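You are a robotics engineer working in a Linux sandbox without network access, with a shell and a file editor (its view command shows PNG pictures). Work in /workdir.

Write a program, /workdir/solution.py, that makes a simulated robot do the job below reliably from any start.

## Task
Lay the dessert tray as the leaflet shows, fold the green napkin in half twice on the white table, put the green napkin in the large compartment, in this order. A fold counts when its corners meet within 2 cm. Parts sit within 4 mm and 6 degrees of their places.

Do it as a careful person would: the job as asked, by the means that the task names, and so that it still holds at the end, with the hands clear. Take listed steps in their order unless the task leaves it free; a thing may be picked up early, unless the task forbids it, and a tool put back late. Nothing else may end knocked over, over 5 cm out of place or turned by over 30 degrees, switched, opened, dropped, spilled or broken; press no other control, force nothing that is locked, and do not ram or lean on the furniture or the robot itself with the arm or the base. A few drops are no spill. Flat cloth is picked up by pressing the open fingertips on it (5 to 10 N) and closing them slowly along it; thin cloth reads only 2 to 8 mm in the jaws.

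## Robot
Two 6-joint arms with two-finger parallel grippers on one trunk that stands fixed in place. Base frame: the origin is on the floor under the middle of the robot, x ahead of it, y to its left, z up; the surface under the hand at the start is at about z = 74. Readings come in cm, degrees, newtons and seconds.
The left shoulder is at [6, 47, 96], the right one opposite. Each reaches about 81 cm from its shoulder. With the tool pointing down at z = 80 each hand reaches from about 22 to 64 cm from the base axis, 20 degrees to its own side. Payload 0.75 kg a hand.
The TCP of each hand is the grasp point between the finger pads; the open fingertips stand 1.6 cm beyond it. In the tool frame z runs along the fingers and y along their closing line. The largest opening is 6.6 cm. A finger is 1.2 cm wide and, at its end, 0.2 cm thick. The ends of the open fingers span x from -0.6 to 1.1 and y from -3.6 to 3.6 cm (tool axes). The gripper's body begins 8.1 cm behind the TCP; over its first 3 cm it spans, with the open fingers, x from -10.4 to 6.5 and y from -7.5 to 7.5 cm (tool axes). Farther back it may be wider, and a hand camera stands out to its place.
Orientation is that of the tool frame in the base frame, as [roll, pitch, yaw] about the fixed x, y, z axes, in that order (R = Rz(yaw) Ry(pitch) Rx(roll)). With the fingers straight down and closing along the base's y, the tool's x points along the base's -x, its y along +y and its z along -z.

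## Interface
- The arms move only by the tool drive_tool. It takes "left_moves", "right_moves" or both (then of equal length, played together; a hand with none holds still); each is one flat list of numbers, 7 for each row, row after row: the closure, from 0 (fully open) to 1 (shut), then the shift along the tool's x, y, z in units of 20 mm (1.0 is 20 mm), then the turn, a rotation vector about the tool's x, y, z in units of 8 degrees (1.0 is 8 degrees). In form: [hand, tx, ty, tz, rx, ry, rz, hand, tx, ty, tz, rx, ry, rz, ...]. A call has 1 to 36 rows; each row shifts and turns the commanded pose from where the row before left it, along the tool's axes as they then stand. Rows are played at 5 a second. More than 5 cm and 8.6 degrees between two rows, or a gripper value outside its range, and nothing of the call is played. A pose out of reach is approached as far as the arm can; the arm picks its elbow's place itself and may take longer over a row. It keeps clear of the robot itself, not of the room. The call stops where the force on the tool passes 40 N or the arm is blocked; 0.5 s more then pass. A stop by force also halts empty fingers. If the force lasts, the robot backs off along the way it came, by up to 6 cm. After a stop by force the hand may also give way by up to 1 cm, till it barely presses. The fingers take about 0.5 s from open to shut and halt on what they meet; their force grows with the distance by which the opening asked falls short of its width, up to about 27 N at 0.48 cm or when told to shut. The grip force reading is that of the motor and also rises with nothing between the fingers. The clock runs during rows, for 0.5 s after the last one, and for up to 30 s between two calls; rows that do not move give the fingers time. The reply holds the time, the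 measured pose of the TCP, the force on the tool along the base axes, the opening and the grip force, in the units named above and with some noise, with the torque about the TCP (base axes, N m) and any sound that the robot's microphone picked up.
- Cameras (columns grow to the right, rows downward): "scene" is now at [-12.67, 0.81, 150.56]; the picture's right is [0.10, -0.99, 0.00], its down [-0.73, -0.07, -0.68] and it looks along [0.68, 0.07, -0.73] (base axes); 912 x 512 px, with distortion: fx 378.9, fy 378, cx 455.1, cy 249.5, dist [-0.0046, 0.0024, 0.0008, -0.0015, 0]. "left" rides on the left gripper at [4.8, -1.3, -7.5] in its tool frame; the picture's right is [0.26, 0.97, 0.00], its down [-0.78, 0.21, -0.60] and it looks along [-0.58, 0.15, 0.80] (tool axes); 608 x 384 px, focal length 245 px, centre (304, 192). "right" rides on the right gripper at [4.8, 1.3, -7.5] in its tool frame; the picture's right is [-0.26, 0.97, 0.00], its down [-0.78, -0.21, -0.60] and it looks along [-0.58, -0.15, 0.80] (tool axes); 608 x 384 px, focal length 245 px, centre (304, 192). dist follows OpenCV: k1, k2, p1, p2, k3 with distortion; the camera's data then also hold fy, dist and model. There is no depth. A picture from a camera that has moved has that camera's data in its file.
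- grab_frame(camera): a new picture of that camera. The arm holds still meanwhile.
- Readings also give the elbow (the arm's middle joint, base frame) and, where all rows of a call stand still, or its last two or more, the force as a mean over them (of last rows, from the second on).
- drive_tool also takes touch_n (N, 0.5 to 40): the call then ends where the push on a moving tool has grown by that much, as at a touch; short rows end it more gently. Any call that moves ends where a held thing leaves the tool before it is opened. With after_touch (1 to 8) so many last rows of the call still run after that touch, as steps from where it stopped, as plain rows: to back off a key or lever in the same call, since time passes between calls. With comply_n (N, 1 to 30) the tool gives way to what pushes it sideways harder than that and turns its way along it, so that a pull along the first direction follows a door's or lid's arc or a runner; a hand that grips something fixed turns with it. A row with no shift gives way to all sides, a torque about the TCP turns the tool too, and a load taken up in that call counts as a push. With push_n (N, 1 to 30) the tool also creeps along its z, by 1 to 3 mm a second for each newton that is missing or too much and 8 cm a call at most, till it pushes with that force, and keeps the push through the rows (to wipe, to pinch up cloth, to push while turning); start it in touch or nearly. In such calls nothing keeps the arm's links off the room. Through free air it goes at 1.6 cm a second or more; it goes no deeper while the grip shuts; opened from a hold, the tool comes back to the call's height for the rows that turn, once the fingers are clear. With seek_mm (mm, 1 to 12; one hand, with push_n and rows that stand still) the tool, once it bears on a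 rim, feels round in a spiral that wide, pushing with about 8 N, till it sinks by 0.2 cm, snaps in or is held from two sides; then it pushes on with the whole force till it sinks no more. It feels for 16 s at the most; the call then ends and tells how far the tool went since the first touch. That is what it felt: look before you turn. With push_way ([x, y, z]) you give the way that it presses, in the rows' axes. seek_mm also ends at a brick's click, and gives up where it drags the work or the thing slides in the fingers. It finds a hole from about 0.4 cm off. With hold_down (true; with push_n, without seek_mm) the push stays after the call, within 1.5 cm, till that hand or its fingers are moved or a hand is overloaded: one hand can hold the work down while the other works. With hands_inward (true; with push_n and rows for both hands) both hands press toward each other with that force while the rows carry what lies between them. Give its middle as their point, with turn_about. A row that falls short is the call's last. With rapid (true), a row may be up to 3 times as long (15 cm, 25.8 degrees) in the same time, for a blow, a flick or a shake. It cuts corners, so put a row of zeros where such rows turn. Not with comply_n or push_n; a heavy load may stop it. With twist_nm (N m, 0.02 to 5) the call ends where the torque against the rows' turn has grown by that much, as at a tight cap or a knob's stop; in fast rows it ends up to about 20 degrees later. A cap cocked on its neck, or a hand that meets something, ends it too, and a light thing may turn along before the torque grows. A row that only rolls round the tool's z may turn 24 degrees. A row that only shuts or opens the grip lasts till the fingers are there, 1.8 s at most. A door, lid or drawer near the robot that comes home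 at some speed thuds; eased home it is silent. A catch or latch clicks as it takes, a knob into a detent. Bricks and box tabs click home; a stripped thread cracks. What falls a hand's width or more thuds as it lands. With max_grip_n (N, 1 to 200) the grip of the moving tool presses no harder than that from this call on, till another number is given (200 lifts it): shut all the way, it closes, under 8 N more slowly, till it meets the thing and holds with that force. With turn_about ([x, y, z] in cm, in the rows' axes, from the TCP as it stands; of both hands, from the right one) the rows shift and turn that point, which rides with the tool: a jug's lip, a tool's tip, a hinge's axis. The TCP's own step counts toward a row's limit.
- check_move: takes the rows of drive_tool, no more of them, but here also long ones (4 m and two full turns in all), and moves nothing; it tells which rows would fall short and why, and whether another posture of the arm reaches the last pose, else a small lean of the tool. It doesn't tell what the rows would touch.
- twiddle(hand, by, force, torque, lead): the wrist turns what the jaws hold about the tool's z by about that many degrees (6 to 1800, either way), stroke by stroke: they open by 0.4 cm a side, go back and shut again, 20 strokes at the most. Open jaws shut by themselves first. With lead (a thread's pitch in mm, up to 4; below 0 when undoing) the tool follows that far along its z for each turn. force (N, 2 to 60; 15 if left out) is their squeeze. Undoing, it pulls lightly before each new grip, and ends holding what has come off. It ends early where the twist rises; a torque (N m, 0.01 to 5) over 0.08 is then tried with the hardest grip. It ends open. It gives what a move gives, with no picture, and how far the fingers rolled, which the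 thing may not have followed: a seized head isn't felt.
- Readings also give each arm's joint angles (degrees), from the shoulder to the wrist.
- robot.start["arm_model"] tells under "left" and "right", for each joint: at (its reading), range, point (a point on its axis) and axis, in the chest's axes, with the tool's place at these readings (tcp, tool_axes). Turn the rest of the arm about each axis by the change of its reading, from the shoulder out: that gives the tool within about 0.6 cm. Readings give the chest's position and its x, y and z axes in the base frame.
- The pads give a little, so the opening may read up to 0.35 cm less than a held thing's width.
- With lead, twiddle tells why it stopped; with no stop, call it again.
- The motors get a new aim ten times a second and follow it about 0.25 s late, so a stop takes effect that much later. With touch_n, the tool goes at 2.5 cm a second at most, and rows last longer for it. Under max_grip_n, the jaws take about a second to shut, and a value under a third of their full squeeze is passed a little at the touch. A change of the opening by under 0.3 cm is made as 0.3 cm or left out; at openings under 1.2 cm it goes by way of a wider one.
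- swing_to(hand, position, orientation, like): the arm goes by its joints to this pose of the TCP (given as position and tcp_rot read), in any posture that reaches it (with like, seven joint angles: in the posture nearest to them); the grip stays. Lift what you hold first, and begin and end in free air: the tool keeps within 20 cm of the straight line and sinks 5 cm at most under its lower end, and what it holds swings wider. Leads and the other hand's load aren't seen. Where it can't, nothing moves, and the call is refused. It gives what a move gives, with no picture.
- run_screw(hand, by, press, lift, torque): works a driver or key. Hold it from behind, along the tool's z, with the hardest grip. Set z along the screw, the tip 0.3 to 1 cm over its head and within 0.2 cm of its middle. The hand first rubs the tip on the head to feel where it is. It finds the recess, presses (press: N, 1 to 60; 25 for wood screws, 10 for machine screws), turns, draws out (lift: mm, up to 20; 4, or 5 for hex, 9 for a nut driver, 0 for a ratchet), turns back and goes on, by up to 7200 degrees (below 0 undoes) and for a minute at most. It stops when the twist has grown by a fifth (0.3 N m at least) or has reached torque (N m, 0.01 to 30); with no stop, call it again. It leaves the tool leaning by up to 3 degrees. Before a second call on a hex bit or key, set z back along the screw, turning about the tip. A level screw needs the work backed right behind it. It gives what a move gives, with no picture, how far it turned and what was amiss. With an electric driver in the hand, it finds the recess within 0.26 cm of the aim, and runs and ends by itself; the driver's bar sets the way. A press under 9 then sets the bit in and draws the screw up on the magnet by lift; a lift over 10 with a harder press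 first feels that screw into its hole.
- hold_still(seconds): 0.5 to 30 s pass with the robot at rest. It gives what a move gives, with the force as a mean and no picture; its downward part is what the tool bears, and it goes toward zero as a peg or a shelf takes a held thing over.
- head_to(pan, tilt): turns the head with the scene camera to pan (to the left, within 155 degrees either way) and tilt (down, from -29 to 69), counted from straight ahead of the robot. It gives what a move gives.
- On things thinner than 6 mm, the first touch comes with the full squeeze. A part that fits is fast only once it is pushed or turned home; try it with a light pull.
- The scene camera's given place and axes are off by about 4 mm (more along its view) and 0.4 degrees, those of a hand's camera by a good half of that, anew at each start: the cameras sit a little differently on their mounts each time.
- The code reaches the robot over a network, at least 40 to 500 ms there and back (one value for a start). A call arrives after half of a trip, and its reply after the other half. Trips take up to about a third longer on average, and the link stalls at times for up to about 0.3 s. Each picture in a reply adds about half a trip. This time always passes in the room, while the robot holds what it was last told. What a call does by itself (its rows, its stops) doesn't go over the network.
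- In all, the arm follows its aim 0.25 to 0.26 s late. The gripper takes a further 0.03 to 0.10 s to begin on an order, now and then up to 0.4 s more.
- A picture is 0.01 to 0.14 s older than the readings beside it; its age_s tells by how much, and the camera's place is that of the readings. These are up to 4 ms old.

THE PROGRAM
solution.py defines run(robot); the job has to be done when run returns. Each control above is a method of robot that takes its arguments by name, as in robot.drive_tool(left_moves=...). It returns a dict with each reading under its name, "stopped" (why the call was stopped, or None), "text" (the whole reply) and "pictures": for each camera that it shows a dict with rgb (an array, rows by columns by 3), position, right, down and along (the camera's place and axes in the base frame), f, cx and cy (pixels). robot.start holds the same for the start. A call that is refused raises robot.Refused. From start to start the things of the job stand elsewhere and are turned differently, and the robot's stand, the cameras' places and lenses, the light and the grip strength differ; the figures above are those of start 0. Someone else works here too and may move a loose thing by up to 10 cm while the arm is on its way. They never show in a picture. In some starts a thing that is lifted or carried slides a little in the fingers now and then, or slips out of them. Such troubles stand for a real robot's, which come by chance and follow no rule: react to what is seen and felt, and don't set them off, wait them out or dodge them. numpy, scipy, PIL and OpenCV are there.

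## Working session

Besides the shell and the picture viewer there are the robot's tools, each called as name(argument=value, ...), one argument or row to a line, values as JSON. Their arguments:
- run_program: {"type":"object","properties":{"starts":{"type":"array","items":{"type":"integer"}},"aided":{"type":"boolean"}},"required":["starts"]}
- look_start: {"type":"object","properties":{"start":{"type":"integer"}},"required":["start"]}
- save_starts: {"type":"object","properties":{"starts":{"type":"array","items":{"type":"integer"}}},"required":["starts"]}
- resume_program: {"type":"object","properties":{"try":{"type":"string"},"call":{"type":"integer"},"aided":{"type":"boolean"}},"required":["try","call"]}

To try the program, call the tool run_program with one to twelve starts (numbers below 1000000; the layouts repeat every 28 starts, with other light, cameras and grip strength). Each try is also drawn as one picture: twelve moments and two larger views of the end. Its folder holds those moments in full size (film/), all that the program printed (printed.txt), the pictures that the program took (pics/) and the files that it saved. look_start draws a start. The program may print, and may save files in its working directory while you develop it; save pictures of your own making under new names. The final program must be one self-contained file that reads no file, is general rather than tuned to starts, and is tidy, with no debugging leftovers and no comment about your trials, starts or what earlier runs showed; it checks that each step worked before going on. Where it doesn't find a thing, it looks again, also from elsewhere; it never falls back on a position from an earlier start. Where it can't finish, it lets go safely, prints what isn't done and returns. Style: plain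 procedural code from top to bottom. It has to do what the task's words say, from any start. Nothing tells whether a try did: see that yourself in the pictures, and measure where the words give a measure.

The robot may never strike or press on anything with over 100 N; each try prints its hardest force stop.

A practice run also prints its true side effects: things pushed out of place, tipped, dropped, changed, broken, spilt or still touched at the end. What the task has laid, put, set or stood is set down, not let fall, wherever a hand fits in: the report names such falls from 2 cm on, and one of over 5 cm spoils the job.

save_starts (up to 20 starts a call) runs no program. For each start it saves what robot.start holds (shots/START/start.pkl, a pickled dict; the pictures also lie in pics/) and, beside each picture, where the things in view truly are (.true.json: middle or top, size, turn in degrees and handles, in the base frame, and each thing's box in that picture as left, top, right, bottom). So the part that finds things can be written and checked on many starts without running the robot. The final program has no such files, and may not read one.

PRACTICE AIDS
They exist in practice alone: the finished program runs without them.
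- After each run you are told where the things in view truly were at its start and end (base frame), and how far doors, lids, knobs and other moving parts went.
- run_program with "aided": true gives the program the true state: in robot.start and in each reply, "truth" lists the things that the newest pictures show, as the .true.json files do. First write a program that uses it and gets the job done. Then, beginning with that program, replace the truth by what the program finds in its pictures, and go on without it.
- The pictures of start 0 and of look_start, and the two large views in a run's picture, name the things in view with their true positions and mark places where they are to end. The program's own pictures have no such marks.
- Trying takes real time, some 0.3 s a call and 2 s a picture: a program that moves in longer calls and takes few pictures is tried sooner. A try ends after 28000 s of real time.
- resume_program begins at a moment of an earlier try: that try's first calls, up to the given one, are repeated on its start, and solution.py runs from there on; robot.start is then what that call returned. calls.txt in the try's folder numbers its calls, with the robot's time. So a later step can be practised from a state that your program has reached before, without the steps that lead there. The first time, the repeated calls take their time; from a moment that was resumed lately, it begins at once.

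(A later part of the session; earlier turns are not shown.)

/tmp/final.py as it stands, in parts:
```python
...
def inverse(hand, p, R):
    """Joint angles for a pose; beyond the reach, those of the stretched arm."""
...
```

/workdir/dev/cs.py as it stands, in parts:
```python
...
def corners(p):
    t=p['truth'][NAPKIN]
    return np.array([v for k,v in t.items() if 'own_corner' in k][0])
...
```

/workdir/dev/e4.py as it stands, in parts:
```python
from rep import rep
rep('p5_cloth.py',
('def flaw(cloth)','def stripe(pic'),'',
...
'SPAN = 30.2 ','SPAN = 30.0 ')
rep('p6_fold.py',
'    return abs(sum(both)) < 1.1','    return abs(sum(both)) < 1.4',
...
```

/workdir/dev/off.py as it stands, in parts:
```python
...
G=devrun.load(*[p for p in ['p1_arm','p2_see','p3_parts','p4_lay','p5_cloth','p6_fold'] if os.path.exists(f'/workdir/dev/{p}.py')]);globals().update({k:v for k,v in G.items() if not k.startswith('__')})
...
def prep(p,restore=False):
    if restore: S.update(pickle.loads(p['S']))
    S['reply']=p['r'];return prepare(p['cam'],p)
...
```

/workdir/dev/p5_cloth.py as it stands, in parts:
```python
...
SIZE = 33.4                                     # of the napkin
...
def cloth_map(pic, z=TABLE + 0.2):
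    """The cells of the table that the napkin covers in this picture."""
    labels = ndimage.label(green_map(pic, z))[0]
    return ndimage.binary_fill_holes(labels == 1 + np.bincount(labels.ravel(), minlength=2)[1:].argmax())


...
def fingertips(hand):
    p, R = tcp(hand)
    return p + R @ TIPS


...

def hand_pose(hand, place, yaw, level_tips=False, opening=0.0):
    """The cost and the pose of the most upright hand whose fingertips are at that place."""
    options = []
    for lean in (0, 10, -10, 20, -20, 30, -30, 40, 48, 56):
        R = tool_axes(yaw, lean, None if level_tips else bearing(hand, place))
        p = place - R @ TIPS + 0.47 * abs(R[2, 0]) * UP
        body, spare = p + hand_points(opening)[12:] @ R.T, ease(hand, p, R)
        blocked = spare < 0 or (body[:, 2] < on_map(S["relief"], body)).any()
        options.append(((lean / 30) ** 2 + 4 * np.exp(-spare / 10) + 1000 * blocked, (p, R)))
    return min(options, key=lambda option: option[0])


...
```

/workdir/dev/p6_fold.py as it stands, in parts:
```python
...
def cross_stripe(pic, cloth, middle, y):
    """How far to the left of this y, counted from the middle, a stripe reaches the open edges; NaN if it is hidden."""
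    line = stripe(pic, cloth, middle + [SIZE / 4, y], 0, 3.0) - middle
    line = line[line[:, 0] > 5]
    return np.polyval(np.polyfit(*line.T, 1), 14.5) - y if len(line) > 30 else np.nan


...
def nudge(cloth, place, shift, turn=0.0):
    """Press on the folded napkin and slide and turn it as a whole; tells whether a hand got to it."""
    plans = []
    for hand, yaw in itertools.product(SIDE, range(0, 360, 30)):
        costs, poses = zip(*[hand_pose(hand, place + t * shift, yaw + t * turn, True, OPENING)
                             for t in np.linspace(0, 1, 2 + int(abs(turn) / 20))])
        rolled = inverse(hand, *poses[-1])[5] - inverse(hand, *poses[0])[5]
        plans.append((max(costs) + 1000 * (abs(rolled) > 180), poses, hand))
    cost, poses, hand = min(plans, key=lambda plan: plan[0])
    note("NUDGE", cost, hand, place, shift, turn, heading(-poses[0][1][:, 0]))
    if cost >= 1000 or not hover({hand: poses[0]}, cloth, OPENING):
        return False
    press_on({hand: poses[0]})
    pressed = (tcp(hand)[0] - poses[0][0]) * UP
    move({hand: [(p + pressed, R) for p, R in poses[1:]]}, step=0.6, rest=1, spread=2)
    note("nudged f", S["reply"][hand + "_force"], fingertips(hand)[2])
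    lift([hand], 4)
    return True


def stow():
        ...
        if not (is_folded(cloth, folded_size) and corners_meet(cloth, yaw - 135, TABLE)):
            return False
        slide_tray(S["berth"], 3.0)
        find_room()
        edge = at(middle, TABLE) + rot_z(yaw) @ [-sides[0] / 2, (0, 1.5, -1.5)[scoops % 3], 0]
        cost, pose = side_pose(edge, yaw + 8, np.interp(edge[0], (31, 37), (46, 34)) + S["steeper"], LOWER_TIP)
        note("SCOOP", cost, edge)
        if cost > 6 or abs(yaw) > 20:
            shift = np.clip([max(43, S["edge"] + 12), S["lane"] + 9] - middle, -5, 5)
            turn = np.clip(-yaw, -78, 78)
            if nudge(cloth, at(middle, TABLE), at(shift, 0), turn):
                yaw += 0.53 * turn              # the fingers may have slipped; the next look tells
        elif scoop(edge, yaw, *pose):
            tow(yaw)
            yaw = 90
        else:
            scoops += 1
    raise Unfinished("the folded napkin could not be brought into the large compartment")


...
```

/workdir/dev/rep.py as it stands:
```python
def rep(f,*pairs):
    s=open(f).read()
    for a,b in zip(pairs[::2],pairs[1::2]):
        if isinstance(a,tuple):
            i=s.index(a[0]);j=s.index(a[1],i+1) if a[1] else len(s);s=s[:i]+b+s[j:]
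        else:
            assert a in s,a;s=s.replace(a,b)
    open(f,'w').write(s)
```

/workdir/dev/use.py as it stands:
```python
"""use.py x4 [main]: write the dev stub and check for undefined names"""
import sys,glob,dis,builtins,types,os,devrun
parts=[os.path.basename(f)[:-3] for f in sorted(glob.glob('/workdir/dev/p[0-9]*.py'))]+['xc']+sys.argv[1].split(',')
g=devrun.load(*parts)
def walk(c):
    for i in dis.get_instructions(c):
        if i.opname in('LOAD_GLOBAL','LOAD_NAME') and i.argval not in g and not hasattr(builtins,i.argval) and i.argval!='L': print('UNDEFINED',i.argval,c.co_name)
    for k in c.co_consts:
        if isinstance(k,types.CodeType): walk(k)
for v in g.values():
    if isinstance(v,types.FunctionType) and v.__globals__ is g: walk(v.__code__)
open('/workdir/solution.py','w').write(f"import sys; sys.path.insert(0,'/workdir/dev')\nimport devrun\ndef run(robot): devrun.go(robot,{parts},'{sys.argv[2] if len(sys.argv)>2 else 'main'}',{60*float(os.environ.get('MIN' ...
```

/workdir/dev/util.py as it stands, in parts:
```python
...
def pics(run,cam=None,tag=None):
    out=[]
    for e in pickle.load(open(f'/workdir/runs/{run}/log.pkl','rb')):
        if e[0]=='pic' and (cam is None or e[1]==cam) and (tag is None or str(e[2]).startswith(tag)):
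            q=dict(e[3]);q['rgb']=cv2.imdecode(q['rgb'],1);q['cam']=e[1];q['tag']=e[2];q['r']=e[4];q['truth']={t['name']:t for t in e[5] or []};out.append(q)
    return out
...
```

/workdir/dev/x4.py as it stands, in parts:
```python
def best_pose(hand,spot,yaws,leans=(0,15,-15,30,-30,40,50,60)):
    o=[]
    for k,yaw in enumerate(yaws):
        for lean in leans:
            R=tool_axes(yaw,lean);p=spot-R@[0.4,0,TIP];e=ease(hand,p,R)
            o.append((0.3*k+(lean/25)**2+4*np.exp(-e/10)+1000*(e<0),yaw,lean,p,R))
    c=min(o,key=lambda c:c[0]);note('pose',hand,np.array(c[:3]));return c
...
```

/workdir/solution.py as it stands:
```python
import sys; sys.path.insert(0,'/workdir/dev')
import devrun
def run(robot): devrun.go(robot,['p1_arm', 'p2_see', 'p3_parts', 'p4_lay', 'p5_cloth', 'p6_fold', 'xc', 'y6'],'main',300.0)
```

```bash
cd /workdir/dev; cat > ed.py <<'E'
from rep import rep
rep('p5_cloth.py',
'def hand_pose(hand, place, yaw, level_tips=False, opening=0.0):','def hand_pose(hand, place, yaw, level_tips=False, opening=0.0, leans=(0, 10, -10, 20, -20, 30, -30, 40, 48, 56)):',
'    for lean in (0, 10, -10, 20, -20, 30, -30, 40, 48, 56):','    for lean in leans:')
rep('p6_fold.py',
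('    for hand, yaw in itertools.product(SIDE, range(0, 360, 30)):','    cost, poses, hand = min('),
'''    for hand, yaw, lean in itertools.product(SIDE, range(0, 360, 30), (0, 15, -15, 30, -30)):
        costs, poses = zip(*[hand_pose(hand, place + t * shift, yaw + t * turn, True, OPENING, [lean])
                             for t in np.linspace(0, 1, 2 + int(abs(turn) / 20))])
        rolled = inverse(hand, *poses[-1])[5] - inverse(hand, *poses[0])[5]
        plans.append((max(costs) + abs(lean * turn) / 200 + 1000 * (abs(rolled) > 180), poses, hand))
''',
'''            shift = np.clip([max(43, S["edge"] + 12), S["lane"] + 9] - middle, -5, 5)
            turn = np.clip(-yaw, -78, 78)
            if nudge(cloth, at(middle, TABLE), at(shift, 0), turn):
''','''            turn = np.clip(-yaw, -78, 78)
            shift = np.clip([max(43, S["edge"] + 12), S["lane"] + 9] - middle, -5, 5) * (abs(turn) < 45)
            if nudge(cloth, at(middle + [-0.7, 0.7], TABLE), at(shift, 0), turn):
''')
E
python ed.py; MIN=5 python use.py y6; W=c python mock.py 20 062_start20 485 485 493 485 2>&1 | grep -E "NUDGE|press" | head -4; cat > sk2.py <<'E'
import sys
from cs import *
G['note']=lambda *a:0
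for run in sys.argv[1:]:
    lines=open(f'/workdir/runs/{run}/out.txt').read().split('\n')
    P={p['n']:p for p in pics(run,'scene')}
    goals=[int(l.split()[0]) for l in lines if ' GOAL ' in l];sw={int(l.split()[0]):l for l in lines if ' SWUNG ' in l}
    for g in goals:
        s=[k for k in sw if g<k<g+14]
        pic=prep(P[g],True);cloth=cloth_map(pic);K=corners(P[g]);Lm=K[:,1]>12
        middle=np.array([fingertips('left')[0]-2.2,fingertips('left')[1]-15])
        st=np.array([cross_stripe(pic,cloth,middle,k*SIZE/4) for k in(-1,0,1)]);o=[]
        for k in s:
            pic2=prep(P[k],True);K2=corners(P[k]);o+=[(cross_stripe(pic2,cloth_map(pic2),middle,-SIZE/4)-st[0]-S['border'][1],(K2[Lm].mean(0)-K2[~Lm].mean(0))[1])]
        print(run,st,np.array(o).round(1).tolist())
E
python sk2.py $(grep -l " GOAL " ../runs/0{58,59,60,61,62}*/out.txt | cut -d/ -f3)
```

```text
ok ['p1_arm', 'p2_see', 'p3_parts', 'p4_lay', 'p5_cloth', 'p6_fold', 'xc', 'y6']
5 NUDGE 1.56 left [42.3   3.83 74.  ] [ 0. -0.  0.] 78.0 30.0
11 press left lean 0 f 0.0 [-0.23 -0.48 -0.86]
18 NUDGE 1.13 left [41.45  4.87 74.  ] [ 0. -0.  0.] 71.57 30.0
24 press left lean 0 f 0.0 [-0.22 -0.51 -0.87]
058_start10 [-0.12 -0.03  0.  ] [[0.1, 0.1], [0.6, 0.3]]
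059_start0 [0.77 0.75 1.03] [[0.8, 0.6], [0.5, 0.0], [0.6, 0.2]]
059_start12 [0.6  0.39 0.36] [[-0.2, 0.2], [0.4, 0.3]]
059_start13 [-0.   -0.15 -0.03] [[0.6, 0.4], [-0.0, 0.1]]
059_start17 [0.02 0.06 0.27] [[0.6, 0.2], [-0.2, -0.8]]
059_start23 [-1.01 -2.54 -2.57] [[0.9, 2.1], [0.3, 1.1]]
059_start7 [0.49 0.59 0.75] [[-1.0, -1.5], [-1.1, -1.6], [-1.3, -1.7], [-0.4, -1.1]]
059_start7 [-0.47 -0.43 -0.44] [[1.7, -1.0], [0.8, -2.4]]
062_start1 [-0.32 -0.32 -0.19] [[0.9, 1.5]]
062_start16 [0.51 0.56 0.64] [[-0.5, -0.3]]
062_start20 [-0.25 -0.21 -0.16] [[0.3, 0.4]]
062_start22 [-0.5  -0.49 -0.46] [[1.3, 1.9], [0.4, 1.1]]
062_start26 [0.68 0.74 0.88] []
062_start6 [-0.04  0.01  0.25] [[1.2, 1.2]]
062_start8 [-0.    0.    0.25] [[1.1, 0.7], [0.4, 0.1]]
```

```bash
cd /workdir/dev; MIN=42 python use.py y5
```

```text
ok ['p1_arm', 'p2_see', 'p3_parts', 'p4_lay', 'p5_cloth', 'p6_fold', 'xc', 'y5']
```

run_program(
  starts=[0,2,4,5,7,10,11,12,13,17,23,27],
  aided=true,
)

```text
start 0: the program ran to its end; ended at 709 s after 236 calls; force stops 0; side effects: dt napkin is still touched; picture: runs/063_start0/film.png
truly, at the start (base frame, cm): dessert tray middle [49.9, -26.4, 75.0], turned -95.0 degrees; mousse glass middle [43.3, 8.3, 77.2], turned 62.0 degrees; cherry middle [34.7, 3.6, 75.0], turned -52.0 degrees; cream jug middle [46.9, -6.0, 76.5], turned -125.0 degrees; jug lid middle [55.7, -5.9, 75.3], turned -72.0 degrees; macaron middle [55.5, 1.4, 75.0], turned -144.0 degrees; small spoon middle [28.4, 12.0, 74.5], turned 133.0 degrees; green napkin middle [46.1, 29.7, 76.3], its own corners [[51.5, 28.7, 74.1], [48.9, 20.3, 74.1], [41.5, 24.0, 74.1], [47.7, 41.0, 74.1]], 21% lying open; white table top [52.5, 10.0, 74.0], turned -90.0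 degrees; large compartment top [57.1, -27.1, 74.5], turned -95.0 degrees; dessert tray leaflet middle [71.9, 15.4, 87.3], turned -86.0 degrees
truly, at the end (base frame, cm): dessert tray middle [47.1, -27.0, 75.0], turned -91.0 degrees; mousse glass middle [60.6, 80.8, 77.2], turned 136.0 degrees; cherry middle [47.6, 80.4, 75.1], turned 10.0 degrees; cream jug middle [38.7, -27.3, 77.1], turned -132.0 degrees; jug lid middle [33.3, -18.5, 76.1], turned -62.0 degrees; small spoon middle [36.3, 79.2, 74.5], turned -123.0 degrees; green napkin middle [36.9, 15.3, 75.1], its own corners [[41.8, 32.7, 77.9], [31.3, 8.2, 75.7], [32.9, 4.3, 74.0], [35.5, 10.6, 74.1]], 25% lying open; white table top [52.5, 10.0, 74.0], turned -90.0 degrees; large compartment top [54.3, -27.1, 74.5], turned -91.0 degrees; dessert tray leaflet middle [71.9, 15.4, 87.3], turned -86.0 degrees
or('dev time limit')
                                 ^^^^^^^^^^^^^^^^^^^^^^^^^^^^^^^^^^^^
TimeoutError: dev time limit

start 2: the program ran to its end; ended at 673 s after 293 calls; force stops 0; side effects: none; picture: runs/063_start2/film.png
truly, at the start (base frame, cm): dessert tray middle [37.9, -40.8, 75.0], turned 178.0 degrees; mousse glass middle [41.1, -8.3, 77.2], turned -163.0 degrees; cherry middle [44.8, -17.5, 75.0], turned 114.0 degrees; cream jug middle [29.1, -7.7, 76.5], turned 22.0 degrees; jug lid middle [52.5, -11.1, 75.3], turned 150.0 degrees; macaron middle [50.7, -5.0, 75.0], turned -176.0 degrees; small spoon middle [33.5, -17.0, 74.5], turned 0.0 degrees; green napkin middle [50.8, 21.2, 76.4], its own corners [[54.9, 17.9, 74.1], [48.7, 10.7, 74.3], [46.3, 18.0, 78.9], [59.0, 32.8, 74.1]], 22% lying open; white table top [52.5, 0.0, 74.0], turned -90.0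 degrees; large compartment top [37.7, -48.0, 74.5], turned 178.0 degrees; dessert tray leaflet middle [74.2, 2.2, 87.3], turned -87.0 degrees
truly, at the end (base frame, cm): dessert tray middle [41.9, -46.4, 75.0], turned -96.0 degrees; mousse glass middle [34.2, -38.6, 77.8], turned -93.0 degrees; cherry middle [42.8, -34.0, 75.1], turned -167.0 degrees; cream jug middle [33.4, -46.1, 77.1], turned 83.0 degrees; jug lid middle [27.8, -38.6, 76.2], turned -133.0 degrees; macaron middle [32.9, -53.5, 76.3], turned -88.0 degrees; small spoon middle [33.5, -17.0, 74.5], turned 0.0 degrees; green napkin middle [49.5, -45.0, 75.2], its own corners [[43.0, -35.4, 76.4], [46.0, -36.8, 75.3], [44.4, -36.5, 75.2], [41.4, -37.2, 74.7]], 26% lying open; white table top [52.5, 0.0, 74.0], turned -90.0 degrees; large compartment top [49.2, -47.1, 74.5], turned -96.0 degrees
truly, parts that move: light switch rocker turns from -7 (shut) to 7 (open) degrees: 7 at the start, 7 to 7 on the way, 7 at the end

start 4: the program ran to its end; ended at 674 s after 266 calls; force stops 0; side effects: none; picture: runs/063_start4/film.png
truly, at the start (base frame, cm): dessert tray middle [52.4, -30.1, 75.0], turned 178.0 degrees; mousse glass middle [46.7, 3.4, 77.2], turned 30.0 degrees; cherry middle [56.5, 7.9, 75.0], turned -48.0 degrees; cream jug middle [63.8, -3.2, 76.5], turned -75.0 degrees; jug lid middle [65.8, 10.7, 75.3], turned -36.0 degrees; macaron middle [37.2, 9.6, 75.0], turned 84.0 degrees; small spoon middle [38.9, -1.7, 74.5], turned -95.0 degrees; green napkin middle [58.4, 29.5, 76.5], its own corners [[62.8, 28.7, 74.0], [59.6, 20.1, 74.7], [55.7, 26.5, 78.6], [56.0, 42.4, 74.1]], 18% lying open; white table top [62.5, 10.0, 74.0], turned -90.0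 degrees; large compartment top [52.1, -37.4, 74.5], turned 178.0 degrees
truly, at the end (base frame, cm): dessert tray middle [46.5, -37.7, 75.0], turned -96.0 degrees; mousse glass middle [61.5, 81.1, 77.2], turned 108.0 degrees; cherry middle [47.2, 81.3, 75.0], turned 30.0 degrees; cream jug middle [40.7, -38.1, 77.9], turned 0.0 degrees; jug lid middle [52.3, 80.6, 75.3], turned 36.0 degrees; macaron middle [42.2, 82.0, 75.0], turned 179.0 degrees; small spoon middle [34.0, -36.1, 75.8], turned -29.0 degrees; green napkin middle [53.4, -38.5, 74.9], its own corners [[47.8, -28.7, 74.9], [47.5, -29.2, 75.0], [48.2, -28.7, 74.7], [48.6, -28.8, 74.8]], 27% lying open; white table top [62.5, 10.0, 74.0], turned -90.0 degrees; large compartment top [53.7, -38.4, 74.5], turned -96.0 degrees

start 5: the program ran to its end; ended at 593 s after 221 calls; force stops 0; side effects: dt napkin is still touched; picture: runs/063_start5/film.png
truly, at the start (base frame, cm): dessert tray middle [57.8, -28.3, 75.0], turned 75.0 degrees; mousse glass middle [38.1, 0.0, 77.2], turned -117.0 degrees; cherry middle [53.2, -8.0, 75.0], turned -3.0 degrees; cream jug middle [48.7, 4.9, 76.5], turned -57.0 degrees; jug lid middle [41.8, 10.9, 75.3], turned -10.0 degrees; macaron middle [37.3, -8.0, 75.0], turned -42.0 degrees; small spoon middle [25.5, 1.1, 74.5], turned 124.0 degrees; green napkin middle [46.5, 28.4, 76.2], its own corners [[50.8, 26.1, 74.1], [45.1, 19.0, 74.1], [39.9, 27.9, 74.1], [50.4, 42.4, 74.1]], 20% lying open; white table top [52.5, 10.0, 74.0], turned -90.0 degrees; large compartment top [50.8, -26.5, 74.5], turned 75.0 degrees
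truly, at the end (base frame, cm): dessert tray middle [57.4, -30.0, 75.0], turned 75.0 degrees; mousse glass middle [64.5, 78.7, 77.2], turned -18.0 degrees; cherry middle [67.9, -28.5, 75.6], turned -21.0 degrees; cream jug middle [59.1, 81.4, 76.5], turned 18.0 degrees; jug lid middle [53.5, 7.8, 75.3], turned 45.0 degrees; macaron middle [59.5, -27.1, 75.6], turned -70.0 degrees; small spoon middle [64.3, -33.1, 75.9], turned 71.0 degrees; green napkin middle [40.7, 21.1, 75.3], its own corners [[41.3, 15.2, 74.5], [40.9, 29.8, 74.1], [31.5, 9.1, 75.2], [34.7, 7.3, 74.2]], 28% lying open; white table top [52.5, 10.0, 74.0], turned -90.0 degrees; large compartment top [50.4, -28.2, 74.5], turned 75.0 degrees; dessert tray leaflet middle [68.8, 15.8, 87.3], turned -86.0 degrees
or('dev time limit')
                                 ^^^^^^^^^^^^^^^^^^^^^^^^^^^^^^^^^^^^
TimeoutError: dev time limit

start 7: the program ran to its end; ended at 715 s after 295 calls; force stops 1, the hardest at 41 N; side effects: none; picture: runs/063_start7/film.png
truly, at the start (base frame, cm): dessert tray middle [51.2, -25.5, 75.0], turned -88.0 degrees; mousse glass middle [50.6, 7.5, 77.2], turned 64.0 degrees; cherry middle [52.6, 14.3, 75.0], turned 97.0 degrees; cream jug middle [61.4, 8.3, 76.5], turned -174.0 degrees; jug lid middle [63.9, -8.5, 75.3], turned -52.0 degrees; macaron middle [59.6, 1.9, 75.0], turned 95.0 degrees; small spoon middle [36.7, 11.4, 74.5], turned -82.0 degrees; green napkin middle [56.0, 28.9, 76.4], its own corners [[60.4, 26.1, 74.1], [52.6, 19.7, 74.3], [48.7, 28.0, 74.1], [64.1, 41.6, 74.1]], 22% lying open; white table top [62.5, 10.0, 74.0], turned -90.0 degrees; large compartment top [58.5, -25.3, 74.5], turned -88.0 degrees
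truly, at the end (base frame, cm): dessert tray middle [50.0, -28.0, 75.0], turned -94.0 degrees; mousse glass middle [60.6, 81.0, 77.2], turned 138.0 degrees; cherry middle [46.7, 82.0, 75.0], turned 173.0 degrees; cream jug middle [52.2, 77.8, 76.0], turned 108.0 degrees; jug lid middle [36.3, -23.7, 76.1], turned -49.0 degrees; macaron middle [41.0, 81.3, 75.0], turned -173.0 degrees; small spoon middle [38.0, 83.1, 74.5], turned 41.0 degrees; green napkin middle [42.2, 3.7, 74.4], its own corners [[50.6, 11.4, 74.1], [49.2, 10.9, 74.1], [50.4, 10.6, 74.1], [45.3, 9.3, 74.4]], 26% lying open; white table top [62.5, 10.0, 74.0], turned -90.0 degrees; large compartment top [57.3, -28.5, 74.5], turned -94.0 degrees
or('dev time limit')
                                 ^^^^^^^^^^^^^^^^^^^^^^^^^^^^^^^^^^^^
TimeoutError: dev time limit

start 10: the program ran to its end; ended at 686 s after 272 calls; force stops 2, the hardest at 40 N; side effects: dt napkin is still touched; picture: runs/063_start10/film.png
truly, at the start (base frame, cm): dessert tray middle [57.2, -34.3, 75.0], turned -89.0 degrees; mousse glass middle [56.5, 5.0, 77.2], turned 41.0 degrees; cherry middle [50.6, -16.0, 75.0], turned -168.0 degrees; cream jug middle [48.7, -9.0, 76.5], turned -104.0 degrees; jug lid middle [44.6, 1.2, 75.3], turned -7.0 degrees; macaron middle [63.4, -6.7, 75.0], turned 66.0 degrees; small spoon middle [38.6, 8.5, 74.5], turned -178.0 degrees; green napkin middle [52.2, 31.4, 76.4], its own corners [[56.9, 28.7, 74.1], [53.4, 22.1, 75.4], [47.7, 31.3, 74.1], [56.6, 42.6, 74.1]], 20% lying open; white table top [57.5, 10.0, 74.0], turned -90.0 degrees; large compartment top [64.4, -34.2, 74.5], turned -89.0 degrees
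truly, at the end (base frame, cm): dessert tray middle [50.8, -35.2, 75.0], turned -88.0 degrees; mousse glass middle [62.5, 82.4, 77.2], turned 112.0 degrees; cherry middle [50.6, -16.0, 75.0], turned -168.0 degrees; cream jug middle [42.3, -36.0, 77.1], turned -132.0 degrees; jug lid middle [52.1, 81.9, 75.3], turned 81.0 degrees; macaron middle [39.3, -43.7, 75.8], turned 36.0 degrees; small spoon middle [37.9, 79.7, 74.5], turned -82.0 degrees; green napkin middle [55.6, 8.3, 75.0], its own corners [[44.9, 8.7, 74.1], [59.1, -4.4, 74.1], [46.0, 3.5, 76.7], [55.2, 28.5, 74.1]], 39% lying open; white table top [57.5, 10.0, 74.0], turned -90.0 degrees; large compartment top [58.0, -34.9, 74.5], turned -88.0 degrees; dessert tray leaflet middle [77.0, 19.5, 87.3], turned -90.0 degrees
or('dev time limit')
                                 ^^^^^^^^^^^^^^^^^^^^^^^^^^^^^^^^^^^^
TimeoutError: dev time limit

start 11: the program ran to its end; ended at 639 s after 256 calls; force stops 0; side effects: dt napkin is still touched; picture: runs/063_start11/film.png
truly, at the start (base frame, cm): dessert tray middle [48.8, -26.7, 75.0], turned -87.0 degrees; mousse glass middle [45.8, -2.3, 77.2], turned 101.0 degrees; cherry middle [44.2, 12.3, 75.0], turned -165.0 degrees; cream jug middle [30.0, -7.7, 76.5], turned -40.0 degrees; jug lid middle [53.2, 8.9, 75.3], turned -34.0 degrees; macaron middle [38.4, 12.9, 75.0], turned -148.0 degrees; small spoon middle [26.8, 12.5, 74.5], turned 105.0 degrees; green napkin middle [38.7, 30.9, 76.1], its own corners [[44.1, 32.4, 74.1], [42.3, 23.4, 74.5], [34.7, 23.1, 75.9], [40.3, 42.7, 74.1]], 21% lying open; white table top [52.5, 10.0, 74.0], turned -90.0 degrees; large compartment top [56.0, -26.3, 74.5], turned -87.0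 degrees; dessert tray leaflet middle [71.2, 11.6, 87.3], turned -90.0 degrees
truly, at the end (base frame, cm): dessert tray middle [44.7, -28.3, 75.0], turned -82.0 degrees; mousse glass middle [35.4, -22.6, 78.2], turned 100.0 degrees; cherry middle [49.0, 81.0, 75.0], turned -79.0 degrees; cream jug middle [36.4, -30.0, 77.5], turned -62.0 degrees; jug lid middle [54.2, 80.7, 75.3], turned 41.0 degrees; macaron middle [43.6, 81.0, 75.0], turned -55.0 degrees; small spoon middle [35.9, 79.9, 74.5], turned -147.0 degrees; green napkin middle [51.9, 9.1, 75.3], its own corners [[48.9, 17.4, 74.4], [52.8, -9.5, 76.5], [52.1, 19.9, 74.4], [42.4, 17.7, 74.1]], 25% lying open; white table top [52.5, 10.0, 74.0], turned -90.0 degrees; large compartment top [51.9, -27.3, 74.5], turned -82.0 degrees; dessert tray leaflet middle [71.2, 11.6, 87.3], turned -90.0 degrees
or('dev time limit')
                                 ^^^^^^^^^^^^^^^^^^^^^^^^^^^^^^^^^^^^
TimeoutError: dev time limit

start 12: the program ran to its end; ended at 612 s after 228 calls; force stops 0; side effects: dt napkin is still touched; picture: runs/063_start12/film.png
truly, at the start (base frame, cm): dessert tray middle [48.6, -44.9, 75.0], turned 87.0 degrees; mousse glass middle [56.5, -23.8, 77.2], turned 156.0 degrees; cherry middle [41.3, -18.8, 75.0], turned 5.0 degrees; cream jug middle [45.4, -10.5, 76.5], turned -75.0 degrees; jug lid middle [54.6, -11.4, 75.3], turned 97.0 degrees; macaron middle [44.6, 0.7, 75.0], turned 97.0 degrees; small spoon middle [30.1, -0.8, 74.5], turned 48.0 degrees; green napkin middle [47.4, 19.9, 76.3], its own corners [[51.2, 16.8, 74.1], [44.4, 11.3, 74.3], [41.4, 16.1, 74.1], [56.3, 30.2, 74.1]], 22% lying open; white table top [52.5, 0.0, 74.0], turned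 -90.0 degrees; large compartment top [41.4, -44.5, 74.5], turned 87.0 degrees; dessert tray leaflet middle [75.0, 1.5, 87.3], turned -90.0 degrees
truly, at the end (base frame, cm): dessert tray middle [52.3, -44.8, 75.0], turned 87.0 degrees; mousse glass middle [56.5, -23.8, 77.2], turned 156.0 degrees; cherry middle [41.3, -18.8, 75.0], turned 5.0 degrees; cream jug middle [60.8, -44.7, 77.1], turned -119.0 degrees; jug lid middle [66.1, -54.2, 75.9], turned 55.0 degrees; macaron middle [42.4, 82.0, 75.0], turned -168.0 degrees; small spoon middle [68.7, -46.8, 76.1], turned -14.0 degrees; green napkin middle [40.9, 18.5, 75.5], its own corners [[35.9, 17.9, 74.5], [44.0, 37.8, 75.3], [34.5, 22.0, 74.1], [44.3, -0.2, 74.2]], 34% lying open; white table top [52.5, 0.0, 74.0], turned -90.0 degrees; large compartment top [45.1, -44.4, 74.5], turned 87.0 degrees; dessert tray leaflet middle [75.0, 1.5, 87.3], turned -90.0 degrees
or('dev time limit')
                                 ^^^^^^^^^^^^^^^^^^^^^^^^^^^^^^^^^^^^
TimeoutError: dev time limit

start 13: the program ran to its end; ended at 251 s after 138 calls; force stops 1, the hardest at 40 N; side effects: none; picture: runs/063_start13/film.png
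truly, at the start (base frame, cm): dessert tray middle [61.4, -30.6, 75.0], turned -91.0 degrees; mousse glass middle [41.7, 4.1, 77.2], turned 146.0 degrees; cherry middle [44.0, -3.8, 75.0], turned -116.0 degrees; cream jug middle [51.9, -4.7, 76.5], turned -53.0 degrees; jug lid middle [50.0, 2.2, 75.3], turned 180.0 degrees; macaron middle [60.2, -2.6, 75.0], turned -1.0 degrees; small spoon middle [35.1, -12.7, 74.5], turned 85.0 degrees; green napkin middle [45.9, 25.6, 76.6], its own corners [[51.9, 21.0, 74.1], [44.6, 14.7, 74.1], [37.7, 24.3, 76.3], [50.0, 39.3, 75.6]], 20% lying open; white table top [57.5, 5.0, 74.0], turned -90.0 degrees; large compartment top [68.7, -30.7, 74.5], turned -91.0 degrees
truly, at the end (base frame, cm): dessert tray middle [49.4, -32.4, 75.0], turned -89.0 degrees; mousse glass middle [57.4, 74.9, 77.2], turned -135.0 degrees; cherry middle [34.6, -40.7, 75.6], turned -151.0 degrees; cream jug middle [41.0, -33.1, 77.1], turned -78.0 degrees; jug lid middle [52.4, 80.8, 75.3], turned -97.0 degrees; macaron middle [37.4, -41.4, 75.6], turned -39.0 degrees; small spoon middle [36.7, -27.3, 75.5], turned 52.0 degrees; green napkin middle [45.9, 25.6, 76.6], its own corners [[51.9, 21.0, 74.1], [44.6, 14.7, 74.1], [37.7, 24.3, 76.3], [50.0, 39.3, 75.6]], 20% lying open; white table top [57.5, 5.0, 74.0], turned -90.0 degrees; large compartment top [56.6, -32.3, 74.5], turned -89.0 degrees
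nished("the tray could not be slid to where it is needed")
Unfinished: the tray could not be slid to where it is needed

start 17: the program ran to its end; ended at 907 s after 324 calls; force stops 17, the hardest at 40 N; side effects: none; picture: runs/063_start17/film.png
truly, at the start (base frame, cm): dessert tray middle [55.3, -23.9, 75.0], turned -102.0 degrees; mousse glass middle [59.4, -3.7, 77.2], turned 20.0 degrees; cherry middle [62.2, 9.9, 75.0], turned 58.0 degrees; cream jug middle [49.5, -0.5, 76.5], turned 26.0 degrees; jug lid middle [53.8, 17.8, 75.3], turned 37.0 degrees; macaron middle [40.8, 14.8, 75.0], turned 160.0 degrees; small spoon middle [34.4, 1.0, 74.5], turned -145.0 degrees; green napkin middle [56.1, 34.4, 76.1], its own corners [[60.9, 31.5, 74.1], [54.0, 25.0, 74.4], [50.1, 30.8, 76.0], [64.8, 43.4, 74.1]], 21% lying open; white table top [57.5, 15.0, 74.0], turned -90.0 degrees; large compartment top [62.4, -25.4, 74.5], turned -102.0 degrees; dessert tray leaflet middle [76.0, 17.2, 87.3], turned -89.0 degrees
truly, at the end (base frame, cm): dessert tray middle [49.4, -27.9, 75.0], turned -100.0 degrees; mousse glass middle [42.3, -19.4, 77.8], turned -42.0 degrees; cherry middle [48.2, 82.1, 75.0], turned 133.0 degrees; cream jug middle [41.0, -27.0, 77.5], turned 12.0 degrees; jug lid middle [52.9, 82.4, 75.3], turned 107.0 degrees; macaron middle [42.4, 82.4, 75.0], turned -111.0 degrees; small spoon middle [38.5, 80.2, 74.5], turned -42.0 degrees; green napkin middle [41.4, 2.3, 74.4], its own corners [[46.8, -6.2, 74.1], [48.1, -6.4, 74.1], [49.8, -5.9, 74.4], [49.9, -4.8, 74.2]], 27% lying open; white table top [57.5, 15.0, 74.0], turned -90.0 degrees; large compartment top [56.6, -29.1, 74.5], turned -100.0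 degrees; dessert tray leaflet middle [76.0, 17.2, 87.3], turned -89.0 degrees
truly, parts that move: light switch rocker turns from -7 (shut) to 7 (open) degrees: 7 at the start, 7 to 7 on the way, 7 at the end
or('dev time limit')
                                 ^^^^^^^^^^^^^^^^^^^^^^^^^^^^^^^^^^^^
TimeoutError: dev time limit

start 23: the program ran to its end; ended at 645 s after 247 calls; force stops 1, the hardest at 40 N; side effects: dt napkin is still touched; picture: runs/063_start23/film.png
truly, at the start (base frame, cm): dessert tray middle [58.2, -38.3, 75.0], turned 80.0 degrees; mousse glass middle [36.9, -15.8, 77.2], turned 90.0 degrees; cherry middle [43.6, -9.2, 75.0], turned 107.0 degrees; cream jug middle [54.9, -18.6, 76.5], turned -154.0 degrees; jug lid middle [59.9, -10.6, 75.3], turned 75.0 degrees; macaron middle [57.0, -3.2, 75.0], turned 27.0 degrees; small spoon middle [25.1, -19.7, 74.5], turned -113.0 degrees; green napkin middle [51.0, 19.8, 76.0], its own corners [[55.7, 14.7, 74.1], [48.9, 8.7, 75.7], [44.3, 25.9, 77.4], [58.0, 29.0, 74.1]], 19% lying open; white table top [52.5, 0.0, 74.0], turned -90.0 degrees; large compartment top [51.1, -37.1, 74.5], turned 80.0 degrees; dessert tray leaflet middle [74.3, 7.5, 87.3], turned -90.0 degrees
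truly, at the end (base frame, cm): dessert tray middle [58.2, -39.2, 75.0], turned 80.0 degrees; mousse glass middle [65.3, -47.5, 77.8], turned 45.0 degrees; cherry middle [64.0, -36.5, 75.6], turned 68.0 degrees; cream jug middle [68.2, -40.7, 77.2], turned -122.0 degrees; jug lid middle [73.2, -47.2, 76.1], turned 38.0 degrees; macaron middle [68.6, -32.4, 75.8], turned 16.0 degrees; small spoon middle [25.1, -19.7, 74.5], turned -113.0 degrees; green napkin middle [51.0, -37.4, 75.6], its own corners [[47.0, -28.0, 74.7], [45.7, -29.1, 74.9], [45.9, -27.8, 75.6], [46.8, -28.0, 74.7]], 21% lying open; white table top [52.5, 0.0, 74.0], turned -90.0 degrees; large compartment top [51.1, -38.0, 74.5], turned 80.0 degrees
truly, parts that move: light switch rocker turns from -7 (shut) to 7 (open) degrees: 7 at the start, 7 to 7 on the way, 7 at the end
or('dev time limit')
                                 ^^^^^^^^^^^^^^^^^^^^^^^^^^^^^^^^^^^^
TimeoutError: dev time limit

start 27: the program ran to its end; ended at 626 s after 251 calls; force stops 3, the hardest at 42 N; side effects: none; picture: runs/063_start27/film.png
truly, at the start (base frame, cm): dessert tray middle [48.1, -41.1, 75.0], turned -94.0 degrees; mousse glass middle [32.4, -10.1, 77.2], turned 9.0 degrees; cherry middle [53.5, -1.4, 75.0], turned 46.0 degrees; cream jug middle [45.7, -19.4, 76.5], turned 136.0 degrees; jug lid middle [61.3, -13.3, 75.3], turned -58.0 degrees; macaron middle [59.7, 0.7, 75.0], turned -162.0 degrees; small spoon middle [37.9, 5.8, 74.5], turned 12.0 degrees; green napkin middle [54.4, 22.0, 76.2], its own corners [[60.3, 20.1, 74.1], [53.7, 12.6, 74.4], [49.4, 17.0, 74.2], [60.0, 33.4, 74.1]], 22% lying open; white table top [57.5, 5.0, 74.0], turned -90.0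 degrees; large compartment top [55.4, -41.5, 74.5], turned -94.0 degrees
truly, at the end (base frame, cm): dessert tray middle [48.1, -41.1, 75.0], turned -94.0 degrees; mousse glass middle [39.9, -33.6, 78.2], turned -25.0 degrees; cherry middle [39.3, 81.1, 75.0], turned 66.0 degrees; cream jug middle [39.6, -41.0, 77.1], turned 110.0 degrees; jug lid middle [33.6, -33.2, 76.2], turned -61.0 degrees; macaron middle [37.1, 73.3, 75.0], turned -101.0 degrees; small spoon middle [35.2, 83.6, 74.5], turned 99.0 degrees; green napkin middle [54.4, -41.7, 75.0], its own corners [[49.3, -31.1, 75.3], [48.9, -33.3, 75.1], [48.6, -33.1, 74.9], [47.5, -33.2, 75.2]], 27% lying open; white table top [57.5, 5.0, 74.0], turned -90.0 degrees; large compartment top [55.4, -41.5, 74.5], turned -94.0 degrees; dessert tray leaflet middle [79.2, 1.3, 87.3], turned -89.0 degrees
```

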